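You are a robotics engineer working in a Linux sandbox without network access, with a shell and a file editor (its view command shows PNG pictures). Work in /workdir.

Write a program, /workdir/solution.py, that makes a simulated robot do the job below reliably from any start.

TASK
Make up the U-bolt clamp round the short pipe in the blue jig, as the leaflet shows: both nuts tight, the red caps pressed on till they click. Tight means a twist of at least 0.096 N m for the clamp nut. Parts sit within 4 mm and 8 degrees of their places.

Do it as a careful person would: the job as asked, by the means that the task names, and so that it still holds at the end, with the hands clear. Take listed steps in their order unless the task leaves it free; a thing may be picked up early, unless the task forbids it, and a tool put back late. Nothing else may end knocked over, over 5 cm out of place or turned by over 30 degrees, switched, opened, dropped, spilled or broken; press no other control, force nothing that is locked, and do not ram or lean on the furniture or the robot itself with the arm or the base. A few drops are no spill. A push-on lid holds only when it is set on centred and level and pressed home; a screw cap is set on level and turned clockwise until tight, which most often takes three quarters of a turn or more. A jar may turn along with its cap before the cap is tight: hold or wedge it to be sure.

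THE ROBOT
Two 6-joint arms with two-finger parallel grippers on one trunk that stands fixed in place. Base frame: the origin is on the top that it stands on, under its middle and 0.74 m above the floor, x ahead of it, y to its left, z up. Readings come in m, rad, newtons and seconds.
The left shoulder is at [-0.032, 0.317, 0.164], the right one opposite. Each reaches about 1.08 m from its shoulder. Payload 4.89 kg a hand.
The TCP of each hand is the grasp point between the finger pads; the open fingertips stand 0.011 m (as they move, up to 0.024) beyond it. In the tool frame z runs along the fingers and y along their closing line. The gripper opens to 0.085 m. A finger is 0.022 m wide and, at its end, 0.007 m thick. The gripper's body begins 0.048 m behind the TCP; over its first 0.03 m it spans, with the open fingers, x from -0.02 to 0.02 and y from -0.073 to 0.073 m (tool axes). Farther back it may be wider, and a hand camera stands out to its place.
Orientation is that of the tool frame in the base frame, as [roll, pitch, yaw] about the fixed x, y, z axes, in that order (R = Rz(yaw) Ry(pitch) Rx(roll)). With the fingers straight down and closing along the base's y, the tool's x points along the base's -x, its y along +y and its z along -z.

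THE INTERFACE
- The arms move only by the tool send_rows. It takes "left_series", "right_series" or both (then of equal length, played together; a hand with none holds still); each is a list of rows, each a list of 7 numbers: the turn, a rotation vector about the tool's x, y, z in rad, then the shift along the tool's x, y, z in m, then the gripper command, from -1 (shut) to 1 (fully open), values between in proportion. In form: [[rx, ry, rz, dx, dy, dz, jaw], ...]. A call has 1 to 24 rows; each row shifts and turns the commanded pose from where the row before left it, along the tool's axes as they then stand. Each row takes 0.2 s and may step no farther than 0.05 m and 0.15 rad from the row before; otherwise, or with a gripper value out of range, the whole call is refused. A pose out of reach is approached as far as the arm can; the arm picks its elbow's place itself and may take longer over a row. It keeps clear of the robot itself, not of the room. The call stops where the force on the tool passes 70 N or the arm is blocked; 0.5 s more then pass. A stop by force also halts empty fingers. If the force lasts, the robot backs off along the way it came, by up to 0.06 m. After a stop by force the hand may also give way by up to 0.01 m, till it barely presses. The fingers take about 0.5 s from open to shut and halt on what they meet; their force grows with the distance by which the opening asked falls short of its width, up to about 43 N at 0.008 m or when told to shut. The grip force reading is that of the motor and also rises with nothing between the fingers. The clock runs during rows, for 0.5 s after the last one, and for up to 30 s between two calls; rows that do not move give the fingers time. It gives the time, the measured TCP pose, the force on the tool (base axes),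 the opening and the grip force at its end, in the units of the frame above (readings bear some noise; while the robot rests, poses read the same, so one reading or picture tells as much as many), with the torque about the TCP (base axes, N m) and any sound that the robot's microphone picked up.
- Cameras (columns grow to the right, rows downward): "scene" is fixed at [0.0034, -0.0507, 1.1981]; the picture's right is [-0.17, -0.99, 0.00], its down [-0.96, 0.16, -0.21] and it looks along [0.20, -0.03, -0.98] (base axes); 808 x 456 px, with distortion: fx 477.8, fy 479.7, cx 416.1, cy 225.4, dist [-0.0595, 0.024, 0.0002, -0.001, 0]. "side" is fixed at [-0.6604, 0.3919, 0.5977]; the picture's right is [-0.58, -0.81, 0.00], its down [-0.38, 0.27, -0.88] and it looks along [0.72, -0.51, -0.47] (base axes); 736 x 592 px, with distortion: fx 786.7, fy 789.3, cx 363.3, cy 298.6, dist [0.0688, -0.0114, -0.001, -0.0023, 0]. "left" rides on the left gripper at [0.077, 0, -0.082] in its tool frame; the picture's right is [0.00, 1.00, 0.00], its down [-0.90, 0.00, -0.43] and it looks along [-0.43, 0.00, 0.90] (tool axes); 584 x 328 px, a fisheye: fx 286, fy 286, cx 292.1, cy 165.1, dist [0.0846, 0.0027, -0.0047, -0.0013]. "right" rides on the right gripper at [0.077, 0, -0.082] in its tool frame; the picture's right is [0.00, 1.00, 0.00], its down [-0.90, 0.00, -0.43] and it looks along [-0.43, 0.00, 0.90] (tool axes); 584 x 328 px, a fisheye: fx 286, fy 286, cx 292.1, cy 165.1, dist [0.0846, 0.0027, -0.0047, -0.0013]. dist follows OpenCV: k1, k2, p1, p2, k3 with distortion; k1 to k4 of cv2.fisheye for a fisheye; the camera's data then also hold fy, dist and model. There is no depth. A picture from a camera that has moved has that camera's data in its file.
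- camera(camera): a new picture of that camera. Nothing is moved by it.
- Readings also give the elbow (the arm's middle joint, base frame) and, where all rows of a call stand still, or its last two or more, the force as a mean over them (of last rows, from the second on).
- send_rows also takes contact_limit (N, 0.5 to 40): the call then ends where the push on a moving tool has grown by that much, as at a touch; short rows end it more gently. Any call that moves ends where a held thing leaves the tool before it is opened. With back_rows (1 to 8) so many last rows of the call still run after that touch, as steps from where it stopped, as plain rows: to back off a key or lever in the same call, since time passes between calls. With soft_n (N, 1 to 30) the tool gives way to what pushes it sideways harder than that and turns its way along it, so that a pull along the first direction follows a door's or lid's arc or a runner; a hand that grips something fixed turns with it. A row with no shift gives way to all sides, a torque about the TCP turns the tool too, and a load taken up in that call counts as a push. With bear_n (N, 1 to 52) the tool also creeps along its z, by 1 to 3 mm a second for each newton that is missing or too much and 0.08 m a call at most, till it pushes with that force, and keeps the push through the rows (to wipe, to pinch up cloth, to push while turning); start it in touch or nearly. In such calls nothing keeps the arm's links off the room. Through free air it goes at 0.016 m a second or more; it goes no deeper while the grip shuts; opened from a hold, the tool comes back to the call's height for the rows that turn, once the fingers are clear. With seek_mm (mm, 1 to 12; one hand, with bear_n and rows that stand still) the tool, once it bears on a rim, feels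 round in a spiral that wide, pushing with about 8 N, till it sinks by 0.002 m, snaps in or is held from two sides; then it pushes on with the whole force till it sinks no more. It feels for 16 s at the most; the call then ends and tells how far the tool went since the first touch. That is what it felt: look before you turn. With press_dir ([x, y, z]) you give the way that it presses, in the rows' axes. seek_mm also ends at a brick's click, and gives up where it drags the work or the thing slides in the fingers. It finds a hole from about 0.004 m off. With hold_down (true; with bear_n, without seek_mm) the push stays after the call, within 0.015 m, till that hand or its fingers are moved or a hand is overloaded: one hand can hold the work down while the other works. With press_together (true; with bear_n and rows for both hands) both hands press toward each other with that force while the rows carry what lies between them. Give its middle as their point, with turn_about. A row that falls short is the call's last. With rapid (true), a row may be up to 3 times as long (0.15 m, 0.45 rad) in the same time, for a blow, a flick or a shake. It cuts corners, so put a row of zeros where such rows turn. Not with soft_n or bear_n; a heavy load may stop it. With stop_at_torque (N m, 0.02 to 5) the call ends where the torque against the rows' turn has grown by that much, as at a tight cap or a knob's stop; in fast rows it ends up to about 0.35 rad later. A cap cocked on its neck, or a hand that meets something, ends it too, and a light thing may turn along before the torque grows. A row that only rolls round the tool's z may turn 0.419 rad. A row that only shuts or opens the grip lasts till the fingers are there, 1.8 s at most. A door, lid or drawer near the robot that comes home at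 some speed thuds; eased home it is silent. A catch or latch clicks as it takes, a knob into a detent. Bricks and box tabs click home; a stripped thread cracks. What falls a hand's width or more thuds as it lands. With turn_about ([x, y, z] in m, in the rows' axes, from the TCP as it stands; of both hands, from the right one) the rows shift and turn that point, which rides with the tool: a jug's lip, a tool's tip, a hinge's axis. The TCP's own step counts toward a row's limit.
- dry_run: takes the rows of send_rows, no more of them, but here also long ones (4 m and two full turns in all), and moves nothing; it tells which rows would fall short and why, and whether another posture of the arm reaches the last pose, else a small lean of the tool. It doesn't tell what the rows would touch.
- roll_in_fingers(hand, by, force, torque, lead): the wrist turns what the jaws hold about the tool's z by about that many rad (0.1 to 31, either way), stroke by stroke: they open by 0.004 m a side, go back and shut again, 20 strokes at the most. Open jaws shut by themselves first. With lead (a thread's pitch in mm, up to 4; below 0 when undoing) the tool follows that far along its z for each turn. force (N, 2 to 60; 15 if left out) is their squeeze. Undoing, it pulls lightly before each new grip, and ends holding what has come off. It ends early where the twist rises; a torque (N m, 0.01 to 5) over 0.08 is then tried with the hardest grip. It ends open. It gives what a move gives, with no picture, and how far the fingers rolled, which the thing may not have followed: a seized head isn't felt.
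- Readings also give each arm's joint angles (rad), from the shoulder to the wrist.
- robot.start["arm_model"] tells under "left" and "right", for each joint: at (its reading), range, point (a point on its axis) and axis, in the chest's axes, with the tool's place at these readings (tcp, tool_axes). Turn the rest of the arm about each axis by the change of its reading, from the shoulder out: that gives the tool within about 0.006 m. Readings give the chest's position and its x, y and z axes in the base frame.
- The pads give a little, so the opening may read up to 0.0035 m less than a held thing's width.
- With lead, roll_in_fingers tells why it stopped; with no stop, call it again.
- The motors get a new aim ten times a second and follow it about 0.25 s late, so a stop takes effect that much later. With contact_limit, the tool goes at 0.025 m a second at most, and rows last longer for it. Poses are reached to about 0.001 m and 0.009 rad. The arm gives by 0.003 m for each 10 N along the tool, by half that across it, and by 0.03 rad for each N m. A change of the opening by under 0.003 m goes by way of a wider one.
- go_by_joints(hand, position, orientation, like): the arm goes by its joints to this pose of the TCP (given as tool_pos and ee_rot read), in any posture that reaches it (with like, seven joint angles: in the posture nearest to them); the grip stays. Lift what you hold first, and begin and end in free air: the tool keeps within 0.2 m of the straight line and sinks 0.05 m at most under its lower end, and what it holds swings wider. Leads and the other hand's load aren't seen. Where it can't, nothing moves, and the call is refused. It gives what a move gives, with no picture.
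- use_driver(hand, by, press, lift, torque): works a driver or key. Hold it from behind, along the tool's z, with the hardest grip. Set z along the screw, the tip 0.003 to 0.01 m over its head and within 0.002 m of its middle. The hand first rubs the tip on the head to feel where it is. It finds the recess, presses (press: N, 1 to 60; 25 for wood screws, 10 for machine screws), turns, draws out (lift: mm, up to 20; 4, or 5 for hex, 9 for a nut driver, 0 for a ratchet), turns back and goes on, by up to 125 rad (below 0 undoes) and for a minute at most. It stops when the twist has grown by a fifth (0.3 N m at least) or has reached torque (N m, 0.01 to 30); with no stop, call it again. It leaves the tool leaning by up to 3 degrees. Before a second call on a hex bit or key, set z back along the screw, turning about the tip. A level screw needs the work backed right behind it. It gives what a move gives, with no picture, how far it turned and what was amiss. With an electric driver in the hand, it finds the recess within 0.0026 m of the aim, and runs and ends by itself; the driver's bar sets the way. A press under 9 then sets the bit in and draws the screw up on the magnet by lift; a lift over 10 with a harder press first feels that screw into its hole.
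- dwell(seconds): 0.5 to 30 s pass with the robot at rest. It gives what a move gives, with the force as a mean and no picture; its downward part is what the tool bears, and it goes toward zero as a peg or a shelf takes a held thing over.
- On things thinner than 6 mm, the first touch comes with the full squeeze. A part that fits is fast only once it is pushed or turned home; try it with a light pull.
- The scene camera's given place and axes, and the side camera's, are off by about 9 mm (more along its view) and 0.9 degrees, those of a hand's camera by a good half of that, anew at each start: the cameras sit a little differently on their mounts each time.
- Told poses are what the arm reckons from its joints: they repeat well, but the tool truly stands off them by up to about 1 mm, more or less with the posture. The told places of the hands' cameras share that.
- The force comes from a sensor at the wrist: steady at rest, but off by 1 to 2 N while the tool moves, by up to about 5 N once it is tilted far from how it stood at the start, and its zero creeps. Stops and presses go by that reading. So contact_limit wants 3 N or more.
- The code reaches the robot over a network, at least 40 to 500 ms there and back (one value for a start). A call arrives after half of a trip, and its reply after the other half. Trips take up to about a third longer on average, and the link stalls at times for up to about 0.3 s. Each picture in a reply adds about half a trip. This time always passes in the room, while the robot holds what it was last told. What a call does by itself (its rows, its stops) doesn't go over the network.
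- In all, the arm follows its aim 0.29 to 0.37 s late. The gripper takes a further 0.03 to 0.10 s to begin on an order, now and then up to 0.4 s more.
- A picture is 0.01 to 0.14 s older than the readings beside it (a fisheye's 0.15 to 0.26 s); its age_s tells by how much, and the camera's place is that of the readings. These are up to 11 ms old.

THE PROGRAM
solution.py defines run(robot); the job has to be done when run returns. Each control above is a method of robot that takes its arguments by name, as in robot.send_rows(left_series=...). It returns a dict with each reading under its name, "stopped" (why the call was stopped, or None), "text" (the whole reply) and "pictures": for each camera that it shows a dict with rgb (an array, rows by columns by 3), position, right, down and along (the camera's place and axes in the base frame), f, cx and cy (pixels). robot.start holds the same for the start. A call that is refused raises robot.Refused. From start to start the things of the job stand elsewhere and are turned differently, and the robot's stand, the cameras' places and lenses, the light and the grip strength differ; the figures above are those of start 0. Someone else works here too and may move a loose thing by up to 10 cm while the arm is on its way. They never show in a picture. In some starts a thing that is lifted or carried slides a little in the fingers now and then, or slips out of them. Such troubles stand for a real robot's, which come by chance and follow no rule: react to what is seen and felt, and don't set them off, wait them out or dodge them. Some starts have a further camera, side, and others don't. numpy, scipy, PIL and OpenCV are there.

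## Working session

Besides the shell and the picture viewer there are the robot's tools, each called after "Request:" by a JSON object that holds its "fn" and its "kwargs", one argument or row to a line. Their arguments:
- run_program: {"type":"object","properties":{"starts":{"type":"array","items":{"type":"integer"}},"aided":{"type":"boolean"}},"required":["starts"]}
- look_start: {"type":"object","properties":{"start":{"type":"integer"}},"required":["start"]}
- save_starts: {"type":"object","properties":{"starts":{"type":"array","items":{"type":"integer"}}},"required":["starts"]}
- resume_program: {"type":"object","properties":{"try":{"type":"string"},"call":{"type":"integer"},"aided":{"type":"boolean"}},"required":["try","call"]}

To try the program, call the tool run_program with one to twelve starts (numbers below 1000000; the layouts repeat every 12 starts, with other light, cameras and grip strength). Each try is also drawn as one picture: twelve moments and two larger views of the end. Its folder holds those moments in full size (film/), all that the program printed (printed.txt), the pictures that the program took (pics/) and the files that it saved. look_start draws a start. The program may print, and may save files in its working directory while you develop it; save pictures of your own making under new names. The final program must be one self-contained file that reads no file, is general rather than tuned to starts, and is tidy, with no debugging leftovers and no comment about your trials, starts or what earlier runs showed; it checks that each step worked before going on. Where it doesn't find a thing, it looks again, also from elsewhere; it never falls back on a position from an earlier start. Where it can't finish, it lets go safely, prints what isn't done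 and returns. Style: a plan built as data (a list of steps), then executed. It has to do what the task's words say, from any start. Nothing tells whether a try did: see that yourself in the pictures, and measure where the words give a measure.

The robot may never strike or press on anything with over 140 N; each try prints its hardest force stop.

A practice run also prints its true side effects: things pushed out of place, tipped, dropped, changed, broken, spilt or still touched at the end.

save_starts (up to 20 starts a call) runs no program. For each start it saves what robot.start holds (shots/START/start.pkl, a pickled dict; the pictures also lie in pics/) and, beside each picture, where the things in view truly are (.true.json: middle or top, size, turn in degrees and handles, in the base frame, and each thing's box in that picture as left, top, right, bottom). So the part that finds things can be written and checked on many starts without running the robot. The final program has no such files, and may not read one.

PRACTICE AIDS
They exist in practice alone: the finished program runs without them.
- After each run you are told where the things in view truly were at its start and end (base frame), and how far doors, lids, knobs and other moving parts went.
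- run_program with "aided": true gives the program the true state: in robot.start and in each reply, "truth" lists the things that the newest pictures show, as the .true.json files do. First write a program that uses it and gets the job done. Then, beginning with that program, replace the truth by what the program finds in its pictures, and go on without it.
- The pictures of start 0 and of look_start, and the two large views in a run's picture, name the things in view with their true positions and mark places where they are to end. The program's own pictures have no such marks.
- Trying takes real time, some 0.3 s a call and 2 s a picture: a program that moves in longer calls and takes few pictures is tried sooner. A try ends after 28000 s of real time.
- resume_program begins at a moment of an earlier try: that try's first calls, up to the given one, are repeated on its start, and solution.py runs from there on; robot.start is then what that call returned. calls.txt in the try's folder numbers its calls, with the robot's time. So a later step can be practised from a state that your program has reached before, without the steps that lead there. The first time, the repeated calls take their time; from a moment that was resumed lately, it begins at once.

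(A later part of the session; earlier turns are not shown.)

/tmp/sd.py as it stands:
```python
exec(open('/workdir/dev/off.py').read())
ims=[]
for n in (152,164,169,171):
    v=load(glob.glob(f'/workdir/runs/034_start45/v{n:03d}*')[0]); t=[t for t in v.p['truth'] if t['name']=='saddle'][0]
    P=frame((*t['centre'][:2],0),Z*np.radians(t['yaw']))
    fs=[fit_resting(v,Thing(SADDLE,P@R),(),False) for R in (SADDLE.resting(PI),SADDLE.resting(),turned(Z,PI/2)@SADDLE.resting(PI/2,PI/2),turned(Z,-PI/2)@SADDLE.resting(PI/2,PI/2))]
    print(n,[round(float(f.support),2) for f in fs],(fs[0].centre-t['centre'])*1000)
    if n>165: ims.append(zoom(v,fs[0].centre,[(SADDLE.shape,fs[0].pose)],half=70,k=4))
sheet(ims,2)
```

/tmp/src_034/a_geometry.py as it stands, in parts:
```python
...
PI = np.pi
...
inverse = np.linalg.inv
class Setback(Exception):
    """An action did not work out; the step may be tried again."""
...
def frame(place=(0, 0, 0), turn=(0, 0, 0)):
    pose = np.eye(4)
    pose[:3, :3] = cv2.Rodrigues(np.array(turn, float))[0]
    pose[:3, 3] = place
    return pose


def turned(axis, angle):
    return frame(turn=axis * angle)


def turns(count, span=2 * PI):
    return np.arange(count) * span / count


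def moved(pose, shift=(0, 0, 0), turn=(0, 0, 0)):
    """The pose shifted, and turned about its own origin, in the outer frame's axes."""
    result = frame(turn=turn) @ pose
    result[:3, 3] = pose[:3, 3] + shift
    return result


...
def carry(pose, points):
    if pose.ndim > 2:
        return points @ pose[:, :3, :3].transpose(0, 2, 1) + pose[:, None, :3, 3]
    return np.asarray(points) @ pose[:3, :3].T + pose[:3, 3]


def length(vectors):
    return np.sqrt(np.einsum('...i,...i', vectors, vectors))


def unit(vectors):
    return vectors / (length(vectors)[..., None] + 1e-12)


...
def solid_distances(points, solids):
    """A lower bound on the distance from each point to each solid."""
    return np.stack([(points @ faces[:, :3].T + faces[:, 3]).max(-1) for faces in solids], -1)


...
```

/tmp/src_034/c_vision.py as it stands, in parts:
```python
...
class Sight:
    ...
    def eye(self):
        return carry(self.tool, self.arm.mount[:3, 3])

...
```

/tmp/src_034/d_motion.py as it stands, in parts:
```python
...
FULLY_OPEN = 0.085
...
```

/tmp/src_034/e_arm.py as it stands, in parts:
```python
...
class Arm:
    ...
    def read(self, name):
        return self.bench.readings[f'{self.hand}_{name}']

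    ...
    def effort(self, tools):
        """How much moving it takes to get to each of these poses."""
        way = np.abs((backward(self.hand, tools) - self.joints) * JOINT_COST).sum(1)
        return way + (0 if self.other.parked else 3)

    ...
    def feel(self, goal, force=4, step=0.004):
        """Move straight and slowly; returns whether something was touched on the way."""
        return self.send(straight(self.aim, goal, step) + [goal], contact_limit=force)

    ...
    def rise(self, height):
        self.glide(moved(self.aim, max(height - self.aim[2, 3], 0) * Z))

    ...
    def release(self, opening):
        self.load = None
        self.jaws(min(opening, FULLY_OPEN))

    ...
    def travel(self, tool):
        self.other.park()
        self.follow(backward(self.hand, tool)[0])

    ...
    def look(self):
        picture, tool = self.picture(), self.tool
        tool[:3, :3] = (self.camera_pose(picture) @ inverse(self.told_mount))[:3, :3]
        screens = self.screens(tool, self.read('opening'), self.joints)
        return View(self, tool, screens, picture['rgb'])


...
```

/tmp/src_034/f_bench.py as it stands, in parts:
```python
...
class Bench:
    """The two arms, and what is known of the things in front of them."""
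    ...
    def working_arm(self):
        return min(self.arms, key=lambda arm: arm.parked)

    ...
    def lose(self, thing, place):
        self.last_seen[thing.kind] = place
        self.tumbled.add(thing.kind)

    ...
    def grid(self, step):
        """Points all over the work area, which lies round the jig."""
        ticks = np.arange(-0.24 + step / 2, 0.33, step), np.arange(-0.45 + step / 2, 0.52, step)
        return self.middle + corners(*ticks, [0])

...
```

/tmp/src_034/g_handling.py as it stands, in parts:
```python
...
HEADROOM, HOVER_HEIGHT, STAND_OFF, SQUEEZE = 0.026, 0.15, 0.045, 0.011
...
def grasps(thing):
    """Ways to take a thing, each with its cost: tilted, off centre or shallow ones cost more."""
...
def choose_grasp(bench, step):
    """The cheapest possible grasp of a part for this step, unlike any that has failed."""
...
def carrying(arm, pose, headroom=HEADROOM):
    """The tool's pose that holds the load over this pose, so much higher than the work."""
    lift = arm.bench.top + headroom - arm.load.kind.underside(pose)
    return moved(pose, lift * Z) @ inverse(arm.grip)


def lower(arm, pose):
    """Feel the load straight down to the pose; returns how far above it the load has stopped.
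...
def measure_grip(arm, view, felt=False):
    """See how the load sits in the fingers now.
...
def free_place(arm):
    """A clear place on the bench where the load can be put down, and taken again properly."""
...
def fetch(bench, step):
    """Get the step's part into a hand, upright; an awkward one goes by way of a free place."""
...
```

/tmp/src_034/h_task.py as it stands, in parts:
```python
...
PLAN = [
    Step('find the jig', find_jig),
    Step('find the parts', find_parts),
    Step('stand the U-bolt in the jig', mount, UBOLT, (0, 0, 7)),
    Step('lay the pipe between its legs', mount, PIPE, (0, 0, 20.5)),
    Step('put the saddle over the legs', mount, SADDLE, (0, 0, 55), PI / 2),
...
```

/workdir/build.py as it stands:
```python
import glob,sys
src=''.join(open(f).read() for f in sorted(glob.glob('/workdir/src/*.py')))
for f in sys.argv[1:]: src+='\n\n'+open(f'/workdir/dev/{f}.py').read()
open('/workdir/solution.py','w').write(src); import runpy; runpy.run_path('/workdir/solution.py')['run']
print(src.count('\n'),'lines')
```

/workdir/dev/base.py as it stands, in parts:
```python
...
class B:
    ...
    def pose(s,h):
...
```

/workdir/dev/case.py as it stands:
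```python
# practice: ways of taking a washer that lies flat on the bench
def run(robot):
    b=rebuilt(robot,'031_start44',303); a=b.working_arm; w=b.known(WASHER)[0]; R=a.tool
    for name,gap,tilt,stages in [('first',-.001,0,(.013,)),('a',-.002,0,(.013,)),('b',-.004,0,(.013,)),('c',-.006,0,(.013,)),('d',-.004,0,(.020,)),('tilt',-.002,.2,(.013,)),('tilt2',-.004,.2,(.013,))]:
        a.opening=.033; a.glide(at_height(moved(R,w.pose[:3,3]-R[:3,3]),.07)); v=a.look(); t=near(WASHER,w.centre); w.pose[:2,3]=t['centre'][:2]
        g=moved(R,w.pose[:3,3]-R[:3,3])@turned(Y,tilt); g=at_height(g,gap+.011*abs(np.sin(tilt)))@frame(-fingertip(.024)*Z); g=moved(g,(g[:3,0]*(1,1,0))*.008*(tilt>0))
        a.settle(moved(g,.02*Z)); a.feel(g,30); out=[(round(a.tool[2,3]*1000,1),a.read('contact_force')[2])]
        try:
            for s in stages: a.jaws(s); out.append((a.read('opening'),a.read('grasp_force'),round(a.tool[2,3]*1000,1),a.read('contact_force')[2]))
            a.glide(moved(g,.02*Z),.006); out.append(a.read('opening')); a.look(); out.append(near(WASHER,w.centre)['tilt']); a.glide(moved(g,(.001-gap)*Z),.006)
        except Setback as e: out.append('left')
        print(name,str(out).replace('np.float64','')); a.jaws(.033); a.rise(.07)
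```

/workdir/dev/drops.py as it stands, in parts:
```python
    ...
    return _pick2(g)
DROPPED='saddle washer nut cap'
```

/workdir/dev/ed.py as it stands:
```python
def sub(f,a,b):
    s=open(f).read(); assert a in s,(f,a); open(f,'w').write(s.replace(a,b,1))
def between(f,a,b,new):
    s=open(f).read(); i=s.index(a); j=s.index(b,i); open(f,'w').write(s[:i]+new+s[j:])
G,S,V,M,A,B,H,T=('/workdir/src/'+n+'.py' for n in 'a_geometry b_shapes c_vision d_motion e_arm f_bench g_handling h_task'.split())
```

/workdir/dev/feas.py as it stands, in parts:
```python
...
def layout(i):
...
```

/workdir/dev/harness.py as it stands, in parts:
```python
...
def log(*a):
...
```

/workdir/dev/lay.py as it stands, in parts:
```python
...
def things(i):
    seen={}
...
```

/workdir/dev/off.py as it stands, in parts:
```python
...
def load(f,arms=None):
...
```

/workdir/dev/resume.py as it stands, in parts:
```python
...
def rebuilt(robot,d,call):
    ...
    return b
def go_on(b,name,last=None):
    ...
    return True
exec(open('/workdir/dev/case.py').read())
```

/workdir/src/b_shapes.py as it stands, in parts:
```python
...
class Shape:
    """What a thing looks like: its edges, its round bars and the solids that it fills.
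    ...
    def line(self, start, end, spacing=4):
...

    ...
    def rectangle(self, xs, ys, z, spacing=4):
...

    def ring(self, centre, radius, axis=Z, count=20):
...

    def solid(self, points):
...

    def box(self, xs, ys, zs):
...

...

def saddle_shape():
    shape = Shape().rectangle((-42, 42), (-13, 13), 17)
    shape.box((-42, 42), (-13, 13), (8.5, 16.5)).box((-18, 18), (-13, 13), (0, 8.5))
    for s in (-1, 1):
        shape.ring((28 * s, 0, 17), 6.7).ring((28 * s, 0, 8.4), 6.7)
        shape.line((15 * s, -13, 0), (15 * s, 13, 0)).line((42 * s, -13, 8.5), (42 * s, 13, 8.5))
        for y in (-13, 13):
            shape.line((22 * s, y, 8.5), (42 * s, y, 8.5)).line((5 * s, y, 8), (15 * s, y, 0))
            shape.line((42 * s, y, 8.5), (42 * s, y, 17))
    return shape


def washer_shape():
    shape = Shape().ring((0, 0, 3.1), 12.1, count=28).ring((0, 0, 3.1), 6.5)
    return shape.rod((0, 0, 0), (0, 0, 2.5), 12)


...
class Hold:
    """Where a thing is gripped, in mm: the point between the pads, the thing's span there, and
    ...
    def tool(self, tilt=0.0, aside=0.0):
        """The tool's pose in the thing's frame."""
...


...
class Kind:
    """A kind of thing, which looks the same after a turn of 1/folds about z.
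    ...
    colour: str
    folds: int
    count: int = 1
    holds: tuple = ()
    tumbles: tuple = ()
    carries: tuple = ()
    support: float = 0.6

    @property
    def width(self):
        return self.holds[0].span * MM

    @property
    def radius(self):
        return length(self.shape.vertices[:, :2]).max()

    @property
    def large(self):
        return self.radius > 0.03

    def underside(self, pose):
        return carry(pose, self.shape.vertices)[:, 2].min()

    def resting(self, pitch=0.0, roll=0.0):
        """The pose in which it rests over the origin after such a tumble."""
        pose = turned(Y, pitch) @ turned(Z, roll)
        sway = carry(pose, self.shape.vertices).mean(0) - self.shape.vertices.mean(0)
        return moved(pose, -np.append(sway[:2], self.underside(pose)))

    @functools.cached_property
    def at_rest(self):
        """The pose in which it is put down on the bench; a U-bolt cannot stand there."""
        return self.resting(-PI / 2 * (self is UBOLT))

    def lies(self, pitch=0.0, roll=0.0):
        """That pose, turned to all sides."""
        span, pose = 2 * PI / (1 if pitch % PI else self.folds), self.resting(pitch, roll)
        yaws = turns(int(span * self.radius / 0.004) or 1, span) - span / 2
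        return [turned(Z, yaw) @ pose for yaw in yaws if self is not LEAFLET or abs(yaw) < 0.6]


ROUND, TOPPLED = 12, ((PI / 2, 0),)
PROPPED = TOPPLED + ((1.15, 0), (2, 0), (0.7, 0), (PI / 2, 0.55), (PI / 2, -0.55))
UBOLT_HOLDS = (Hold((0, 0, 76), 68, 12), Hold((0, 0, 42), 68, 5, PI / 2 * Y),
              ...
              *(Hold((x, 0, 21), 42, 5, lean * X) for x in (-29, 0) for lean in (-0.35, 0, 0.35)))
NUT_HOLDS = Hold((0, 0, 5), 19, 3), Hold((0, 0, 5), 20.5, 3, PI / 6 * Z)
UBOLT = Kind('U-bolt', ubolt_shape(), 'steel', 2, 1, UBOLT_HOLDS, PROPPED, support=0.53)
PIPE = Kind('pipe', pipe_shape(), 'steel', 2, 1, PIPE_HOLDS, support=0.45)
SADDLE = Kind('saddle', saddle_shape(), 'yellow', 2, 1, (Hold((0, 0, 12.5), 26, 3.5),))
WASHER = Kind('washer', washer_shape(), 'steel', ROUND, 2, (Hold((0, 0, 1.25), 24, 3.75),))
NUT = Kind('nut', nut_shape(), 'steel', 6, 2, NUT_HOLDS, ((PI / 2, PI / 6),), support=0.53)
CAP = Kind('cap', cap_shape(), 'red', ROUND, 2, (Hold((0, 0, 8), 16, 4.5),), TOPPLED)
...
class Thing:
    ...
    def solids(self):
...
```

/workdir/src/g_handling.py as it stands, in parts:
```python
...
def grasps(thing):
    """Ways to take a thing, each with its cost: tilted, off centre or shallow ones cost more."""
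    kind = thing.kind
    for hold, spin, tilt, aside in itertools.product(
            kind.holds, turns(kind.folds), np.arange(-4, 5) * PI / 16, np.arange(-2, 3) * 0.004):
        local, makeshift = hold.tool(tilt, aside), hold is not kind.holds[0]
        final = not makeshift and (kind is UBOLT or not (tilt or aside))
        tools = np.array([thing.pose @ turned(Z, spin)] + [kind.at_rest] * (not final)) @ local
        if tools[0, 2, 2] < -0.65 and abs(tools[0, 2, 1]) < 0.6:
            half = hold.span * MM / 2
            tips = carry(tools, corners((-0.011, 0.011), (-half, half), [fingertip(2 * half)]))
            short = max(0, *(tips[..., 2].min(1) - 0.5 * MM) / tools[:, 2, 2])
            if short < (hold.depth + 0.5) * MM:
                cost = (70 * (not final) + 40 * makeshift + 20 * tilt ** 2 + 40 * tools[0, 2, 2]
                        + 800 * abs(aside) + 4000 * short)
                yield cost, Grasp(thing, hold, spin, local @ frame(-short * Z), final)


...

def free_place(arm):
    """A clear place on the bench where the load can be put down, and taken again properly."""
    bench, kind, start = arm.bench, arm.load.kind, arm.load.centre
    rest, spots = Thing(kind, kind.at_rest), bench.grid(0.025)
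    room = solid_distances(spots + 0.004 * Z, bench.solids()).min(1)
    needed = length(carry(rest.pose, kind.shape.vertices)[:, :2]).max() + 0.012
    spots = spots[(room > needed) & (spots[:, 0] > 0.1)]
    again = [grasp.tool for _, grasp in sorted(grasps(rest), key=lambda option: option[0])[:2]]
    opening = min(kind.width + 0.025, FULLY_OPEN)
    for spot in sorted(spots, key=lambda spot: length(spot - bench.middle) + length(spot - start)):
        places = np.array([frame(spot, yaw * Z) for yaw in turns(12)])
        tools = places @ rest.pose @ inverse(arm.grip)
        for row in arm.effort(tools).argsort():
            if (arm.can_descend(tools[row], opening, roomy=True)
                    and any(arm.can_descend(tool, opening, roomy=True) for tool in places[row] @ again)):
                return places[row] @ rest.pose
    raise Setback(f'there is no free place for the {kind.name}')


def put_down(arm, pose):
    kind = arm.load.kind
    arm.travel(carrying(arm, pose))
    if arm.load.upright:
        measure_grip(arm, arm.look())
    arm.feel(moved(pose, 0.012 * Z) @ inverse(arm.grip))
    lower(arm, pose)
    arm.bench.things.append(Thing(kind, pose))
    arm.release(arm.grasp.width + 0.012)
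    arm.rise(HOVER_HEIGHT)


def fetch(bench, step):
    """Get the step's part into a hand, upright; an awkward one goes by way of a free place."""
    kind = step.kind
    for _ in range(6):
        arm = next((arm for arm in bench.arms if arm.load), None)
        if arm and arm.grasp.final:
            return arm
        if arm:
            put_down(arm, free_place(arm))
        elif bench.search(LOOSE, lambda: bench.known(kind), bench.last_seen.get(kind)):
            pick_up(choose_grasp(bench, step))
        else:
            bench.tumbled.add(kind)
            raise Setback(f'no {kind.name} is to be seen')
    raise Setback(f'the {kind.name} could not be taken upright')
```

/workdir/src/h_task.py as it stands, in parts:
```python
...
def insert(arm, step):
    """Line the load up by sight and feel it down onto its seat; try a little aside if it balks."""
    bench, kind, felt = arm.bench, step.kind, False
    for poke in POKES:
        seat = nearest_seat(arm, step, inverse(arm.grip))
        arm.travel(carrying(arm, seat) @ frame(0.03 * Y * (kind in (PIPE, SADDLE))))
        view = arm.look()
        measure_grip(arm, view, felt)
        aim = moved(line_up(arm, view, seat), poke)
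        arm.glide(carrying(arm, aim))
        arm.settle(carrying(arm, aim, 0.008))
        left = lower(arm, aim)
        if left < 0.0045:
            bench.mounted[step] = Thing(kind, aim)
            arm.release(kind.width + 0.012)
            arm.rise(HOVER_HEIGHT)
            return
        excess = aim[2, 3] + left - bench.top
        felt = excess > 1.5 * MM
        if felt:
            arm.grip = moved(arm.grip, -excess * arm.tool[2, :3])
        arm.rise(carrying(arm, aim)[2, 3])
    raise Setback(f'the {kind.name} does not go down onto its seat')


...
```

View /tmp/m.png

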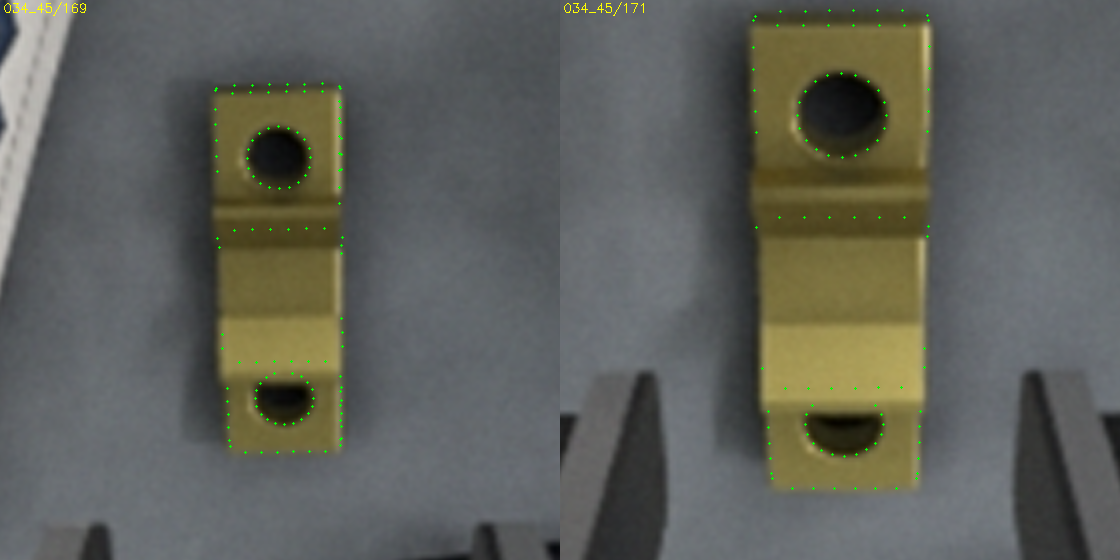

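```bash
cd /workdir && export OMP_NUM_THREADS=1 && python - <<'E'
exec(open('/workdir/dev/ed.py').read())
between(S,"def saddle_shape():","def washer_shape",'''def saddle_shape():
    shape = Shape().rectangle((-42, 42), (-13, 13), 17).box((-42, 42), (-13, 13), (8.5, 16.5))
    for s in (-1, 1):
        profile = np.array([(8.5 * s, 0, 8.5), (18.5 * s, 0, 0), (20 * s, 0, 8.5), (42 * s, 0, 8.5)])
        shape.solid(np.vstack([profile[:3] - 13 * Y, profile[:3] + 13 * Y]))
        shape.ring((28 * s, 0, 17), 6.7).ring((28 * s, 0, 8.4), 6.7)
        for point in profile[[0, 1, 3]]:
            shape.line(point - 13 * Y, point + 13 * Y)
        for side in (-13 * Y, 13 * Y):
            shape.line(*profile[:2] + side).line(*profile[2:] + side)
    return shape


''')
sub(S,"SADDLE = Kind('saddle', saddle_shape(), 'yellow', 2, 1, (Hold((0, 0, 12.5), 26, 3.5),))",
"SADDLE = Kind('saddle', saddle_shape(), 'yellow', 2, 1, SADDLE_HOLDS, OVERTURNED, support=0.66)")
sub(S,"NUT_HOLDS =","""SADDLE_HOLDS = (*(Hold((x, 0, 12.5), 26, 3.5) for x in (0, -28, 28)),
                Hold((20, 0, 10), 26, 3, PI * Y),
                *(Hold((35, y, 12.5), 8, 4, -np.sign(y) * PI / 2 * X) for y in (-3, 3)))
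NUT_HOLDS =""")
sub(S,"PROPPED =","OVERTURNED = (PI, 0), (PI / 2, PI / 2)\nPROPPED =")
between(S,"    @functools.cached_property\n    def at_rest","    def lies(","")
sub(S,"""    @property
    def loads(self):""",'''    @property
    def put_down(self):
        """How it is put on the bench. An overturned saddle is stood on end, to tip the right way up."""
        if self.kind is SADDLE and not self.upright:
            return SADDLE.resting(-1.35)
        return self.kind.resting(-PI / 2 * (self.kind is UBOLT))

    @property
    def loads(self):'''.replace('put_down','rest'))
sub(H,"    kind = thing.kind\n    for hold, spin","    kind, rest = thing.kind, thing.rest\n    for hold, spin")
sub(H,"[kind.at_rest] * (not final)","[rest] * (not final)")
between(H,"def free_place(arm):","def fetch(",'''def free_place(arm):
    """A clear place on the bench where the load can be put down, and taken again properly."""
    bench, kind, start = arm.bench, arm.load.kind, arm.load.centre
    rest, spots = arm.load.rest, bench.grid(0.025)
    lying = Thing(kind, Thing(kind, np.eye(4)).rest)
    if kind is SADDLE:
        rest = moved(rest, (carry(lying.pose - rest, -kind.radius * X)[0], 0, 0))
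    room = solid_distances(spots + 0.004 * Z, bench.solids()).min(1)
    needed = length(carry(lying.pose, kind.shape.vertices)[:, :2]).max() + 0.012
    spots = spots[(room > needed) & (spots[:, 0] > 0.1)]
    again = [grasp.tool for _, grasp in sorted(grasps(lying), key=lambda option: option[0])[:2]]
    fits = functools.partial(arm.can_descend, opening=min(kind.width + 0.025, FULLY_OPEN), roomy=True)
    for spot in sorted(spots, key=lambda spot: length(spot - bench.middle) + length(spot - start)):
        places = np.array([frame(spot, yaw * Z) for yaw in turns(12)])
        tools = places @ rest @ inverse(arm.grip)
        for row in arm.effort(tools).argsort():
            if fits(tools[row]) and any(map(fits, places[row] @ again)):
                return places[row] @ rest
    raise Setback(f'there is no free place for the {kind.name}')


def put_down(arm, pose):
    thing = Thing(arm.load.kind, pose)
    arm.travel(carrying(arm, pose))
    if arm.load.upright:
        measure_grip(arm, arm.look())
    arm.feel(moved(pose, 0.012 * Z) @ inverse(arm.grip))
    lower(arm, pose)
    if thing.kind is SADDLE and not thing.upright:
        arm.bench.lose(thing, thing.centre)
    else:
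        arm.bench.things.append(thing)
    arm.release(arm.grasp.width + 0.012)
    arm.rise(HOVER_HEIGHT)


''')
sub(T,"""    raise Setback(f'the {kind.name} does not go down onto its seat')""","""    arm.grasp.final = kind is UBOLT
    raise Setback(f'the {kind.name} does not go down onto its seat')""")
E
python /tmp/sd.py
cat > /tmp/sf.py <<'E'
exec(open('/workdir/dev/feas.py').read().split("if __name__")[0])
def trial(i,pose,name):
    b=layout(i); b.things=[t for t in b.things if t.kind not in(UBOLT,PIPE,SADDLE)]
    for st in PLAN[2:4]: b.mounted[st]=Thing(st.kind,b.arms[0].jig@st.seat)
    b.things.append(Thing(SADDLE,pose)); t0=time.time()
    try:
        g=choose_grasp(b,PLAN[4]); a=g.arm; b.things.remove(g.thing); a.load=Thing(SADDLE,pose@turned(Z,g.spin)); a.grip=inverse(g.local); p=free_place(a)
        print(name,a.hand,g.hold.point,g.tool[:3,2],g.tool[2,3].round(3),'->',p[:3,3],(p@g.local)[:3,2],round(time.time()-t0))
    except Setback as e: print(name,e)
trial(7,frame((.121,-.054,0),Z*np.radians(-115)),'31')
for i in (7,9):
  for yaw in (0,1.5):
    for tb in OVERTURNED: trial(i,frame((.3,-.02,0) if i==9 else (.15,.08,0),Z*yaw)@SADDLE.resting(*tb),f'{i} {yaw} {tb[0]:.1f}')
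E
python /tmp/sf.py
```

```text
152 [0.79, 0.59, 0.3, 0.26] [-0.243 -0.104  0.1  ]
164 [0.77, 0.56, 0.25, 0.17] [-0.779  0.572  0.1  ]
169 [0.81, 0.71, 0.34, 0.27] [-0.596 -0.514  0.1  ]
171 [0.75, 0.58, 0.25, 0.26] [-0.401  0.076  0.1  ]
31 left (-28, 0, 12.5) [ 0.235  0.504 -0.831] 0.027 -> [ 0.112 -0.192  0.   ] [-0.278  0.481 -0.831] 1
7 0 3.1 there is no free place for the saddle
7 0 1.6 right (35, 3, 12.5) [ 0.    -0.195 -0.981] 0.036 -> [0.133 0.075 0.039] [-0.527 -0.828 -0.19 ] 0
7 1.5 3.1 there is no free place for the saddle
7 1.5 1.6 right (35, -3, 12.5) [ 0. -0. -1.] 0.036 -> [0.197 0.058 0.039] [-0. -1. -0.] 0
9 0 3.1 there is no free place for the saddle
9 0 1.6 right (35, -3, 12.5) [-0. -0. -1.] 0.036 -> [0.13  0.153 0.039] [-0.866 -0.5   -0.   ] 0
9 1.5 3.1 there is no free place for the saddle
9 1.5 1.6 left (35, 3, 12.5) [ 0.195 -0.014 -0.981] 0.036 -> [0.32  0.187 0.039] [-0.871 -0.453 -0.19 ] 0
```

```bash
cd /workdir && export OMP_NUM_THREADS=1 && python - <<'E'
exec(open('/workdir/dev/ed.py').read())
sub(H,"        if tools[0, 2, 2] < -0.65 and abs(tools[0, 2, 1]) < 0.6:","        if tools[0, 2, 2] < -0.65 and tools[-1, 2, 2] < -0.5 and abs(tools[0, 2, 1]) < 0.6:")
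E
python /tmp/sf.py
python - <<'E'
exec(open('/workdir/dev/ed.py').read())
open('/workdir/dev/case.py','w').write('''def run(robot):
    b=rebuilt(robot,'034_start45',CALL); b.things=[t for t in b.things if t.kind is not SADDLE]; b.lose(Thing(SADDLE,np.eye(4)),b.working_arm.tool[:3,3])
    go_on(b,'put the saddle over the legs')
'''.replace('CALL',[l for l in open('/workdir/runs/034_start45/log.txt').read().split('DROP saddle')[1].split('\n') if l.startswith('#')][0].split()[0][1:]))
sub('/workdir/dev/drops.py',"DROPPED='saddle washer","DROPPED='washer")
E
cat dev/case.py; python build.py harness drops resume
```

```text
31 left (-28, 0, 12.5) [ 0.235  0.504 -0.831] 0.027 -> [ 0.112 -0.192  0.   ] [-0.278  0.481 -0.831] 1
7 0 3.1 left (20, 0, 10) [-0.707  0.    -0.707] 0.027 -> [ 0.142 -0.175  0.039] [ 0.732  0.422 -0.535] 1
7 0 1.6 neither hand can get at the saddle
7 1.5 3.1 right (20, 0, 10) [-0.05  -0.705 -0.707] 0.027 -> [0.162 0.023 0.039] [ 0.    -0.845 -0.535] 0
7 1.5 1.6 neither hand can get at the saddle
9 0 3.1 neither hand can get at the saddle
9 0 1.6 neither hand can get at the saddle
9 1.5 3.1 right (20, 0, 10) [-0.05  -0.705 -0.707] 0.027 -> [0.287 0.098 0.039] [ 0.    -0.845 -0.535] 0
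9 1.5 1.6 neither hand can get at the saddle
def run(robot):
    b=rebuilt(robot,'034_start45',141); b.things=[t for t in b.things if t.kind is not SADDLE]; b.lose(Thing(SADDLE,np.eye(4)),b.working_arm.tool[:3,3])
    go_on(b,'put the saddle over the legs')
1947 lines
```

```bash
cd /workdir && export OMP_NUM_THREADS=1 && python - <<'E'
exec(open('/workdir/dev/ed.py').read())
sub(S,"*(Hold((35, y, 12.5), 8, 4, -np.sign(y) * PI / 2 * X) for y in (-3, 3)))","*(Hold((33, 3 * s, 12.5), 8, 6, PI * unit(Z + s * Y)) for s in (-1, 1)))")
E
python /tmp/sf.py | cut -c1-110; python build.py harness drops resume
```

```text
31 left (-28, 0, 12.5) [ 0.235  0.504 -0.831] 0.027 -> [ 0.112 -0.192  0.   ] [-0.278  0.481 -0.831] 1
7 0 3.1 left (20, 0, 10) [-0.707  0.    -0.707] 0.027 -> [ 0.142 -0.175  0.039] [ 0.732  0.422 -0.535] 1
7 0 1.6 right (33, 3, 12.5) [-0.    -0.556 -0.831] 0.031 -> [0.128 0.058 0.039] [-0.122 -0.831 -0.542] 0
7 1.5 3.1 right (20, 0, 10) [-0.05  -0.705 -0.707] 0.027 -> [0.162 0.023 0.039] [ 0.    -0.845 -0.535] 0
7 1.5 1.6 left (33, -3, 12.5) [-0.554  0.039 -0.831] 0.031 -> [ 0.095 -0.163  0.039] [ 0.659  0.521 -0.542] 0
9 0 3.1 neither hand can get at the saddle
9 0 1.6 right (33, 3, 12.5) [-0.    -0.556 -0.831] 0.031 -> [0.253 0.133 0.039] [-0.122 -0.831 -0.542] 0
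9 1.5 3.1 right (20, 0, 10) [-0.05  -0.705 -0.707] 0.027 -> [0.287 0.098 0.039] [ 0.    -0.845 -0.535] 0
9 1.5 1.6 neither hand can get at the saddle
1947 lines
```

Request:
{"fn": "resume_program", "kwargs": {
  "try": "034_start45",
  "call": 141,
  "aided": true
}}

```text
start 45: the program ran to its end; ended at 1613 s after 571 calls; force stops 0; side effects: none; picture: runs/035_start45/film.png
truly, at the start (base frame, m): u-bolt middle [0.201, 0.088, 0.051], turned -61.0 degrees; short pipe middle [0.316, 0.292, 0.021], turned 110.0 degrees; saddle middle [0.319, 0.187, 0.008], turned 80.0 degrees; clamp washer middle [0.216, -0.274, 0.027], turned -90.0 degrees; clamp washer middle [0.216, -0.33, 0.027], turned -90.0 degrees; red thread cap middle [0.234, -0.211, 0.008], turned 43.0 degrees; clamp nut middle [0.129, -0.259, 0.005], turned 89.0 degrees; red thread cap middle [0.241, -0.176, 0.008], turned 2.0 degrees; leaflet middle [0.472, -0.113, 0.133], turned -89.0 degrees; rack post middle [0.261, -0.664, 0.128], turned -90.0 degrees; washer board middle [0.216, -0.302, 0.015], turned -90.0 degrees; rack post middle [0.261, -0.736, 0.128], turned -90.0 degrees
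truly, at the end (base frame, m): u-bolt middle [0.191, -0.08, 0.051], turned -90.0 degrees; short pipe middle [0.191, -0.08, 0.042], turned 89.0 degrees; saddle middle [0.19, -0.081, 0.063], turned 89.0 degrees; clamp washer middle [0.19, -0.109, 0.072], turned 135.0 degrees; clamp washer middle [0.19, -0.053, 0.074], turned -135.0 degrees; clamp nut middle [0.191, -0.109, 0.08], turned -31.0 degrees; red thread cap middle [0.191, -0.053, 0.095], turned 62.0 degrees; clamp nut middle [0.191, -0.053, 0.08], turned 91.0 degrees; red thread cap middle [0.191, -0.109, 0.094], turned -12.0 degrees
put the saddle over the legs: the fingers did not close squarely on the saddle
put on the left washer: the washer slipped out of the fingers
put on the right washer: the washer slipped out of the fingers
put on the right washer: the washer slipped out of the fingers
put on the left nut: the left arm fell short
put on the left nut: the nut slipped out of the fingers
put on the left nut: the nut is not where it was seen
put on the right nut: neither hand can get at the nut
put on the right nut: neither hand can get at the nut
put on the right nut: the nut slipped out of the fingers
put on the left cap: the cap slipped out of the fingers
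put on the right cap: the cap slipped out of the fingers
```

```bash
cd /workdir && grep "GRASP\|SETBACK\|DROP" runs/035_start45/log.txt | grep -v "slipped" | cut -c1-100; grep -B3 -A1 "fell short" runs/035_start45/log.txt | cut -c1-330; grep -B3 "neither hand\|not where" runs/035_start45/log.txt | cut -c1-120
```

```text
GRASP saddle right (20, 0, 10) relay tight [324. -38.  27.] [-0.26  0.66 -0.71]
GRASP saddle right 0 plain roomy [286. 134.  33.] [ 0.  0. -1.]
SETBACK the fingers did not close squarely on the saddle
GRASP saddle right 0 plain roomy [365. 193.  33.] [ 0.  0. -1.]
GRASP washer left 0 plain roomy [ 216. -275.   47.] [ 0.  0. -1.]
DROP washer [ 16. -37. 154.]
GRASP washer left 0 plain roomy [ 216. -330.   47.] [-0.  0. -1.]
GRASP washer left 0 plain roomy [ 236. -156.   24.] [ 0.  0. -1.]
DROP washer [ 27. -57. 147.]
GRASP washer left 0 relay roomy [ 215. -194.   24.] [ 0.  0. -1.]
GRASP washer left 0 relay roomy [ 214. -193.   24.] [ 0.  0. -1.]
GRASP washer left 0 plain roomy [ 188. -192.   24.] [-0.  0. -1.]
GRASP nut left 0 plain roomy [ 130. -259.   26.] [-0.  0. -1.]
SETBACK the left arm fell short
GRASP nut left 0 plain roomy [   4. -281.   26.] [ 0.  0. -1.]
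DROP nut [-102. -135.  157.]
GRASP nut left 0 plain roomy [ 129. -259.   26.] [ 0. -0. -1.]
SETBACK the nut is not where it was seen
GRASP nut left 0 plain roomy [ 129. -259.   26.] [-0. -0. -1.]
SETBACK neither hand can get at the nut
SETBACK neither hand can get at the nut
GRASP nut left 0 plain roomy [  55. -193.   26.] [ 0.  0. -1.]
DROP nut [-104.  -98.  149.]
GRASP nut left 0 plain roomy [  50. -196.   26.] [ 0.  0. -1.]
GRASP cap left 0 plain roomy [ 244. -179.   27.] [-0. -0. -1.]
DROP cap [ 28. -36. 154.]
GRASP cap left 0 plain roomy [ 235. -213.   27.] [-0. -0. -1.]
GRASP cap left 0 plain roomy [ 281. -269.   27.] [ 0. -0. -1.]
DROP cap [  63. -139.  156.]
GRASP cap left 0 plain roomy [ 272. -254.   27.] [ 0. -0. -1.]
#250 glide<settle<settle l 753.3 cpu51 [ 128.9 -258.5   66.6] F [0.2, 1.0, 0.1] op 0.0363 0.0  
#251 glide<settle<settle l 754.6 cpu51 [ 129.  -258.4   65.3] F [0.4, 1.2, -0.1] op 0.0363 0.0  
#252 feel<pick_up<pick_up l 756.4 cpu51 [ 128.9 -258.5   57.5] F [-0.1, 0.6, 1.0] op 0.0363 0.1  {'left hand out of reach, approached as far as the arm can': 'row 4 (row 4: the arm would meet the other arm; short by 0.004 m and 0.0 rad)'}
SETBACK the left arm fell short
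#253 jaws<release<back_off l 757.5 cpu51 [ 128.9 -258.5   57.5] F [-0.1, 0.8, 1.2] op 0.0363 0.1  
    scan v278 nut [ 180.2 -309.4] 0.54 err 71.8
    scan v278 nut [ 181.3 -296.7] 0.47 err 64.5
    scan v278 nut [ 179.7 -316.2] 0.58 err 76.4
SETBACK the nut is not where it was seen
--
    FIT inspect v306 nut 0.78 d [ 0.7 -0.2  0.8] [0.  0.  0.1] true-fit [-0.3  0.3  0.1] tilt 0
    TRUE u-bolt[0, 0, 51]t0 pipe[1, 0, 42]t8 saddle[0, 0, 64]t1 washer[0, -28, 73]t179 washer[1, 28, 73]t1 nut[1, 29, 91
STEP put on the right nut #306
SETBACK neither hand can get at the nut
--
    scan v311 nut [142.9 -93.7] 0.73 err 64.3
    scan v311 nut [142.5 -98.2] 0.76 err 67.7
    scan v311 nut [ 214.  -240.6] 0.42 err 165.0
SETBACK neither hand can get at the nut
```

```bash
cd /workdir && python - <<'E'
exec(open('/workdir/dev/ed.py').read())
sub(S,"NUT_HOLDS, ((PI / 2, PI / 6),), support","NUT_HOLDS, support")
sub('/workdir/dev/drops.py',"DROPPED='washer nut cap'","DROPPED='U-bolt pipe saddle'")
open('/workdir/dev/case.py','w').write('''def run(robot):
    go_on(Bench(robot),'find the jig','put the saddle over the legs')
''')
E
python build.py harness drops resume
```

```text
1947 lines
```

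Request:
{"fn": "run_program", "kwargs": {
  "starts": [37,38,41,47],
  "aided": true
}}

```text
start 37: the program ran to its end; ended at 874 s after 371 calls; force stops 1, the hardest at 70 N; side effects: none; picture: runs/036_start37/film.png
truly, at the start (base frame, m): u-bolt middle [0.136, 0.124, 0.051], turned -59.0 degrees; short pipe middle [0.292, 0.063, 0.021], turned 50.0 degrees; saddle middle [0.283, 0.229, 0.008], turned 131.0 degrees; clamp washer middle [0.246, -0.287, 0.027], turned -99.0 degrees; clamp washer middle [0.237, -0.342, 0.027], turned -99.0 degrees; clamp nut middle [0.261, -0.067, 0.005], turned 19.0 degrees; red thread cap middle [0.107, -0.029, 0.008], turned -89.0 degrees; clamp nut middle [0.046, -0.244, 0.005], turned 156.0 degrees; red thread cap middle [0.148, -0.006, 0.008], turned -65.0 degrees; leaflet middle [0.463, -0.014, 0.133], turned -87.0 degrees; washer board middle [0.241, -0.314, 0.015], turned -99.0 degrees
truly, at the end (base frame, m): u-bolt middle [0.379, -0.327, 0.006], turned 60.0 degrees; short pipe middle [0.292, 0.063, 0.021], turned 50.0 degrees; saddle middle [0.283, 0.229, 0.008], turned 131.0 degrees; clamp washer middle [0.246, -0.287, 0.027], turned -99.0 degrees; clamp washer middle [0.237, -0.342, 0.027], turned -99.0 degrees; clamp nut middle [0.261, -0.067, 0.005], turned 19.0 degrees; red thread cap middle [0.084, -0.047, 0.008], turned -59.0 degrees; clamp nut middle [0.046, -0.244, 0.005], turned 156.0 degrees; red thread cap middle [0.105, -0.019, 0.008], turned -43.0 degrees; washer board middle [0.241, -0.314, 0.015], turned -99.0 degrees; rack post middle [0.261, -0.664, 0.128], turned -90.0 degrees; leaflet middle [0.463, -0.014, 0.133], turned -87.0 degrees; post holder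 middle [0.265, -0.7, 0.015], turned -90.0 degrees; rack post middle [0.261, -0.736, 0.128], turned -90.0 degrees
stand the U-bolt in the jig: the U-bolt slipped out of the fingers
stand the U-bolt in the jig: stopped in row 1 (right hand): the force on the tool passed its limit at 70 N (the readings are from after the stop); the commanded pose is now the measured one
stand the U-bolt in the jig: the U-bolt is not where it was seen
stand the U-bolt in the jig: the fingers did not close squarely on the U-bolt
stand the U-bolt in the jig: the U-bolt could not be taken upright
stand the U-bolt in the jig: the U-bolt could not be taken upright
stand the U-bolt in the jig: the U-bolt could not be taken upright
stand the U-bolt in the jig: the U-bolt could not be taken upright
FAILED stand the U-bolt in the jig

start 38: the program ran to its end; ended at 923 s after 385 calls; force stops 0; side effects: none; picture: runs/036_start38/film.png
truly, at the start (base frame, m): u-bolt middle [0.166, 0.09, 0.051], turned -87.0 degrees; short pipe middle [0.084, 0.049, 0.021], turned 2.0 degrees; saddle middle [0.305, 0.145, 0.008], turned -149.0 degrees; clamp washer middle [0.233, -0.263, 0.027], turned -99.0 degrees; clamp washer middle [0.224, -0.319, 0.027], turned -99.0 degrees; clamp nut middle [0.341, -0.142, 0.005], turned -163.0 degrees; red thread cap middle [0.307, -0.322, 0.008], turned -111.0 degrees; clamp nut middle [0.082, -0.113, 0.005], turned 88.0 degrees; red thread cap middle [0.32, -0.387, 0.008], turned 7.0 degrees; leaflet middle [0.484, -0.165, 0.133], turned -94.0 degrees; rack post middle [0.261, -0.664, 0.128], turned -90.0 degrees; rack post middle [0.261, -0.736, 0.128], turned -90.0 degrees; black holder middle [0.167, 0.09, 0.026], turned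 -87.0 degrees; washer board middle [0.229, -0.291, 0.015], turned -99.0 degrees
truly, at the end (base frame, m): u-bolt middle [0.19, -0.08, 0.051], turned 90.0 degrees; short pipe middle [0.084, 0.049, 0.021], turned 2.0 degrees; saddle middle [0.305, 0.145, 0.008], turned -149.0 degrees; clamp washer middle [0.233, -0.263, 0.027], turned -99.0 degrees; clamp washer middle [0.224, -0.319, 0.027], turned -99.0 degrees; clamp nut middle [0.341, -0.142, 0.005], turned -163.0 degrees; red thread cap middle [0.307, -0.322, 0.008], turned -111.0 degrees; clamp nut middle [0.082, -0.113, 0.005], turned 88.0 degrees; red thread cap middle [0.32, -0.387, 0.008], turned 7.0 degrees; leaflet middle [0.487, -0.164, 0.133], turned -94.0 degrees; washer board middle [0.229, -0.291, 0.015], turned -99.0 degrees; rack post middle [0.261, -0.664, 0.128], turned -90.0 degrees
find the parts: not to be seen: U-bolt
stand the U-bolt in the jig: the U-bolt slipped out of the fingers
lay the pipe between its legs: the pipe is not where it was seen
lay the pipe between its legs: no pipe is to be seen
lay the pipe between its legs: the pipe is not where it was seen
lay the pipe between its legs: no pipe is to be seen
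lay the pipe between its legs: the pipe is not where it was seen
lay the pipe between its legs: no pipe is to be seen
lay the pipe between its legs: the pipe is not where it was seen
lay the pipe between its legs: no pipe is to be seen
FAILED lay the pipe between its legs

start 41: the program ran to its end; ended at 641 s after 274 calls; force stops 0; side effects: none; picture: runs/036_start41/film.png
truly, at the start (base frame, m): u-bolt middle [0.25, 0.151, 0.051], turned -76.0 degrees; short pipe middle [0.027, 0.094, 0.021], turned 95.0 degrees; saddle middle [0.375, 0.29, 0.008], turned 120.0 degrees; clamp washer middle [0.233, -0.261, 0.027], turned -93.0 degrees; clamp washer middle [0.23, -0.317, 0.027], turned -93.0 degrees; clamp nut middle [0.4, -0.342, 0.005], turned -5.0 degrees; red thread cap middle [0.194, -0.17, 0.008], turned -46.0 degrees; clamp nut middle [0.067, -0.058, 0.005], turned 100.0 degrees; red thread cap middle [0.041, -0.264, 0.008], turned 8.0 degrees; leaflet middle [0.457, -0.029, 0.133], turned -93.0 degrees; rack post middle [0.261, -0.614, 0.128], turned -90.0 degrees; rack post middle [0.261, -0.686, 0.128], turned -90.0 degrees; washer board middle [0.232, -0.289, 0.015], turned -93.0 degrees; post holder middle [0.265, -0.65, 0.015], turned -90.0 degrees; black holder middle [0.25, 0.151, 0.026], turned -76.0 degrees
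truly, at the end (base frame, m): u-bolt middle [0.19, -0.03, 0.051], turned -90.0 degrees; short pipe middle [0.19, -0.03, 0.042], turned 90.0 degrees; saddle middle [0.192, -0.031, 0.064], turned 90.0 degrees; clamp washer middle [0.233, -0.261, 0.027], turned -93.0 degrees; clamp washer middle [0.23, -0.317, 0.027], turned -93.0 degrees; clamp nut middle [0.4, -0.342, 0.005], turned -5.0 degrees; red thread cap middle [0.194, -0.17, 0.008], turned -46.0 degrees; clamp nut middle [0.067, -0.058, 0.005], turned 100.0 degrees; red thread cap middle [0.041, -0.264, 0.008], turned 8.0 degrees; leaflet middle [0.457, -0.029, 0.133], turned -93.0 degrees; black holder middle [0.25, 0.151, 0.026], turned -76.0 degrees; washer board middle [0.232, -0.289, 0.015], turned -93.0 degrees; pipe rest middle [0.2, 0.29, 0.01], turned -90.0 degrees
stand the U-bolt in the jig: the U-bolt slipped out of the fingers
lay the pipe between its legs: the pipe slipped out of the fingers
put the saddle over the legs: the saddle slipped out of the fingers

start 47: the program ran to its end; ended at 556 s after 233 calls; force stops 0; side effects: none; picture: runs/036_start47/film.png
truly, at the start (base frame, m): u-bolt middle [0.171, 0.108, 0.051], turned -120.0 degrees; short pipe middle [0.04, 0.274, 0.021], turned -8.0 degrees; saddle middle [0.329, 0.287, 0.008], turned 5.0 degrees; clamp washer middle [0.087, -0.245, 0.027], turned -51.0 degrees; clamp washer middle [0.122, -0.288, 0.027], turned -51.0 degrees; clamp nut middle [0.078, -0.129, 0.005], turned 16.0 degrees; red thread cap middle [0.082, -0.089, 0.008], turned -25.0 degrees; clamp nut middle [0.277, -0.163, 0.005], turned -121.0 degrees; red thread cap middle [0.235, -0.405, 0.008], turned 140.0 degrees; leaflet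 middle [0.433, -0.065, 0.133], turned -94.0 degrees; black holder middle [0.171, 0.107, 0.026], turned -120.0 degrees
truly, at the end (base frame, m): u-bolt middle [0.19, -0.08, 0.051], turned -90.0 degrees; short pipe middle [0.04, 0.274, 0.021], turned -8.0 degrees; saddle middle [0.329, 0.287, 0.008], turned 5.0 degrees; clamp washer middle [0.087, -0.245, 0.027], turned -51.0 degrees; clamp washer middle [0.122, -0.288, 0.027], turned -51.0 degrees; clamp nut middle [0.078, -0.129, 0.005], turned 16.0 degrees; red thread cap middle [0.082, -0.089, 0.008], turned -25.0 degrees; clamp nut middle [0.277, -0.163, 0.005], turned -121.0 degrees; red thread cap middle [0.235, -0.405, 0.008], turned 140.0 degrees; pipe rest middle [0.2, 0.24, 0.01], turned -90.0 degrees; black holder middle [0.171, 0.107, 0.026], turned -120.0 degrees
stand the U-bolt in the jig: the U-bolt slipped out of the fingers
lay the pipe between its legs: the pipe is not where it was seen
lay the pipe between its legs: the pipe is not where it was seen
lay the pipe between its legs: the pipe is not where it was seen
lay the pipe between its legs: the pipe is not where it was seen
lay the pipe between its legs: the pipe is not where it was seen
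lay the pipe between its legs: the pipe is not where it was seen
lay the pipe between its legs: the pipe is not where it was seen
lay the pipe between its legs: the pipe is not where it was seen
FAILED lay the pipe between its legs
```

```bash
cd /workdir && for s in 38 47; do echo == $s; sed -n '/STEP lay the pipe/,$p' runs/036_start$s/log.txt | grep "GRASP\|SETBACK\| pipe \[" | cut -c1-90 | head -9; done; echo == 38 U; sed -n '1,/STEP stand/p' runs/036_start38/log.txt | grep " U-bolt \[\| holder \[" | cut -c1-70 | awk '{printf "%s %s %s %s | ",$2,$3,$6,$7}'; echo; echo == 37; grep "GRASP\|SETBACK\|DROP\|passed its" runs/036_start37/log.txt | cut -c1-125 | head -16; grep -B7 "passed its" runs/036_start37/log.txt | head -8 | cut -c1-125
```

```text
== 38
GRASP pipe right 0 relay roomy [83. 83. 33.] [ 0.01 -0.38 -0.92]
    keep v178 pipe [84.5 49.2] 0.30 err 0.5
SETBACK the pipe is not where it was seen
SETBACK no pipe is to be seen
    scan v224 pipe [84.5 31.8] 0.48 err 17.3
GRASP pipe right 0 relay tight [83. 59. 35.] [ 0.01 -0.19 -0.98]
    keep v230 pipe [86.4 31.6] 0.27 err 17.6
SETBACK the pipe is not where it was seen
SETBACK no pipe is to be seen
== 47
GRASP pipe right 0 relay roomy [ 44. 297.  33.] [ 0.03  0.19 -0.98]
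    keep v121 pipe [ 39.2 274.2] 0.46 err 0.8
    keep v123 pipe [ 38.9 275.2] 0.27 err 1.6
SETBACK the pipe is not where it was seen
    scan v128 pipe [ 39.4 274.6] 0.43 err 0.9
    scan v131 pipe [ 39.5 273.6] 0.61 err 0.6
GRASP pipe right 0 relay roomy [ 43. 300.  34.] [ 0.03  0.19 -0.98]
    keep v137 pipe [ 39.3 274.1] 0.41 err 0.7
    keep v139 pipe [ 38.7 275.1] 0.26 err 1.7
== 38 U
v14 holder 0.44 err | v14 holder 0.48 err | v20 holder 0.44 err | v20 holder 0.48 err | v22 holder 0.86 err | v22 holder 0.56 err | v22 holder 0.58 err | v22 U-bolt 0.62 err | v22 U-bolt 0.62 err | v38 holder 0.89 err | v38 U-bolt 0.72 err | v46 holder 0.95 err | v46 U-bolt 0.66 err | v52 holder 0.93 err | v52 U-bolt 0.60 err | v65 holder 0.00 err | v65 U-bolt 0.59 err | v71 holder 0.88 err | v71 holder 0.43 err | v87 U-bolt ] 0.00 | v87 holder 0.52 err | v87 holder 0.51 err | v97 holder 0.94 err | v97 holder 0.59 err | v97 holder 0.69 err | v97 U-bolt 0.67 err | v97 U-bolt 0.67 err | 
== 37
GRASP U-bolt right 0 plain roomy [136. 125.  88.] [-0.  0. -1.]
DROP U-bolt [-15. 115. 178.]
SETBACK the U-bolt slipped out of the fingers
GRASP U-bolt right (0, -28, 70) relay roomy [215.  -0.  33.] [ 0.   -0.15 -0.99]
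GRASP U-bolt right 0 plain roomy [ 409. -344.   20.] [-0.61  0.35 -0.71]
#106 jaws<close_on<pick_up r 262.2 cpu107 [ 407.7 -342.8   32.9] F [2.0, 1.8, 1.6] op 0.0475 0.1 stopped in row 1 (right hand
SETBACK stopped in row 1 (right hand): the force on the tool passed its limit at 70 N (the readings are from after the stop);
GRASP U-bolt right 0 plain roomy [ 404. -341.   25.] [-0.51  0.27 -0.81]
SETBACK the U-bolt is not where it was seen
GRASP U-bolt right (0, 0, 6) relay roomy [ 345. -310.   33.] [-0.09  0.09 -0.99]
SETBACK the fingers did not close squarely on the U-bolt
GRASP U-bolt right (0, 28, 70) relay roomy [ 374. -368.   25.] [-0.  0. -1.]
GRASP U-bolt right (0, 28, 70) relay roomy [ 387. -364.   25.] [ 0.  0. -1.]
GRASP U-bolt right (0, 28, 70) relay roomy [ 387. -364.   25.] [ 0.  0. -1.]
SETBACK the U-bolt could not be taken upright
GRASP U-bolt right (0, 28, 70) relay roomy [ 387. -364.   25.] [ 0.  0. -1.]
#102 look pick_up<pick_up<pick_up
    keep v102 washer board [ 241.3 -314.5] 0.95 err 0.6
    keep v102 U-bolt [ 363.7 -317.2] 0.61 err [ 1. -0. -5.] tilt 81/90
#103 feel<pick_up<pick_up r 256.6 cpu107 [ 407.5 -342.5   75.9] F [2.0, 1.7, 1.1] op 0.0851 0.0  
    AIM [ 407.3 -342.6   70.4]
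#104 glide<settle<settle r 257.8 cpu107 [ 407.6 -342.4   70.7] F [2.4, 2.1, 1.7] op 0.0851 0.0  
#105 feel<pick_up<pick_up r 261.0 cpu107 [ 406.3 -342.8   30.4] F [2.4, 2.3, 1.3] op 0.0851 0.1  
#106 jaws<close_on<pick_up r 262.2 cpu107 [ 407.7 -342.8   32.9] F [2.0, 1.8, 1.6] op 0.0475 0.1 stopped in row 1 (right hand
```

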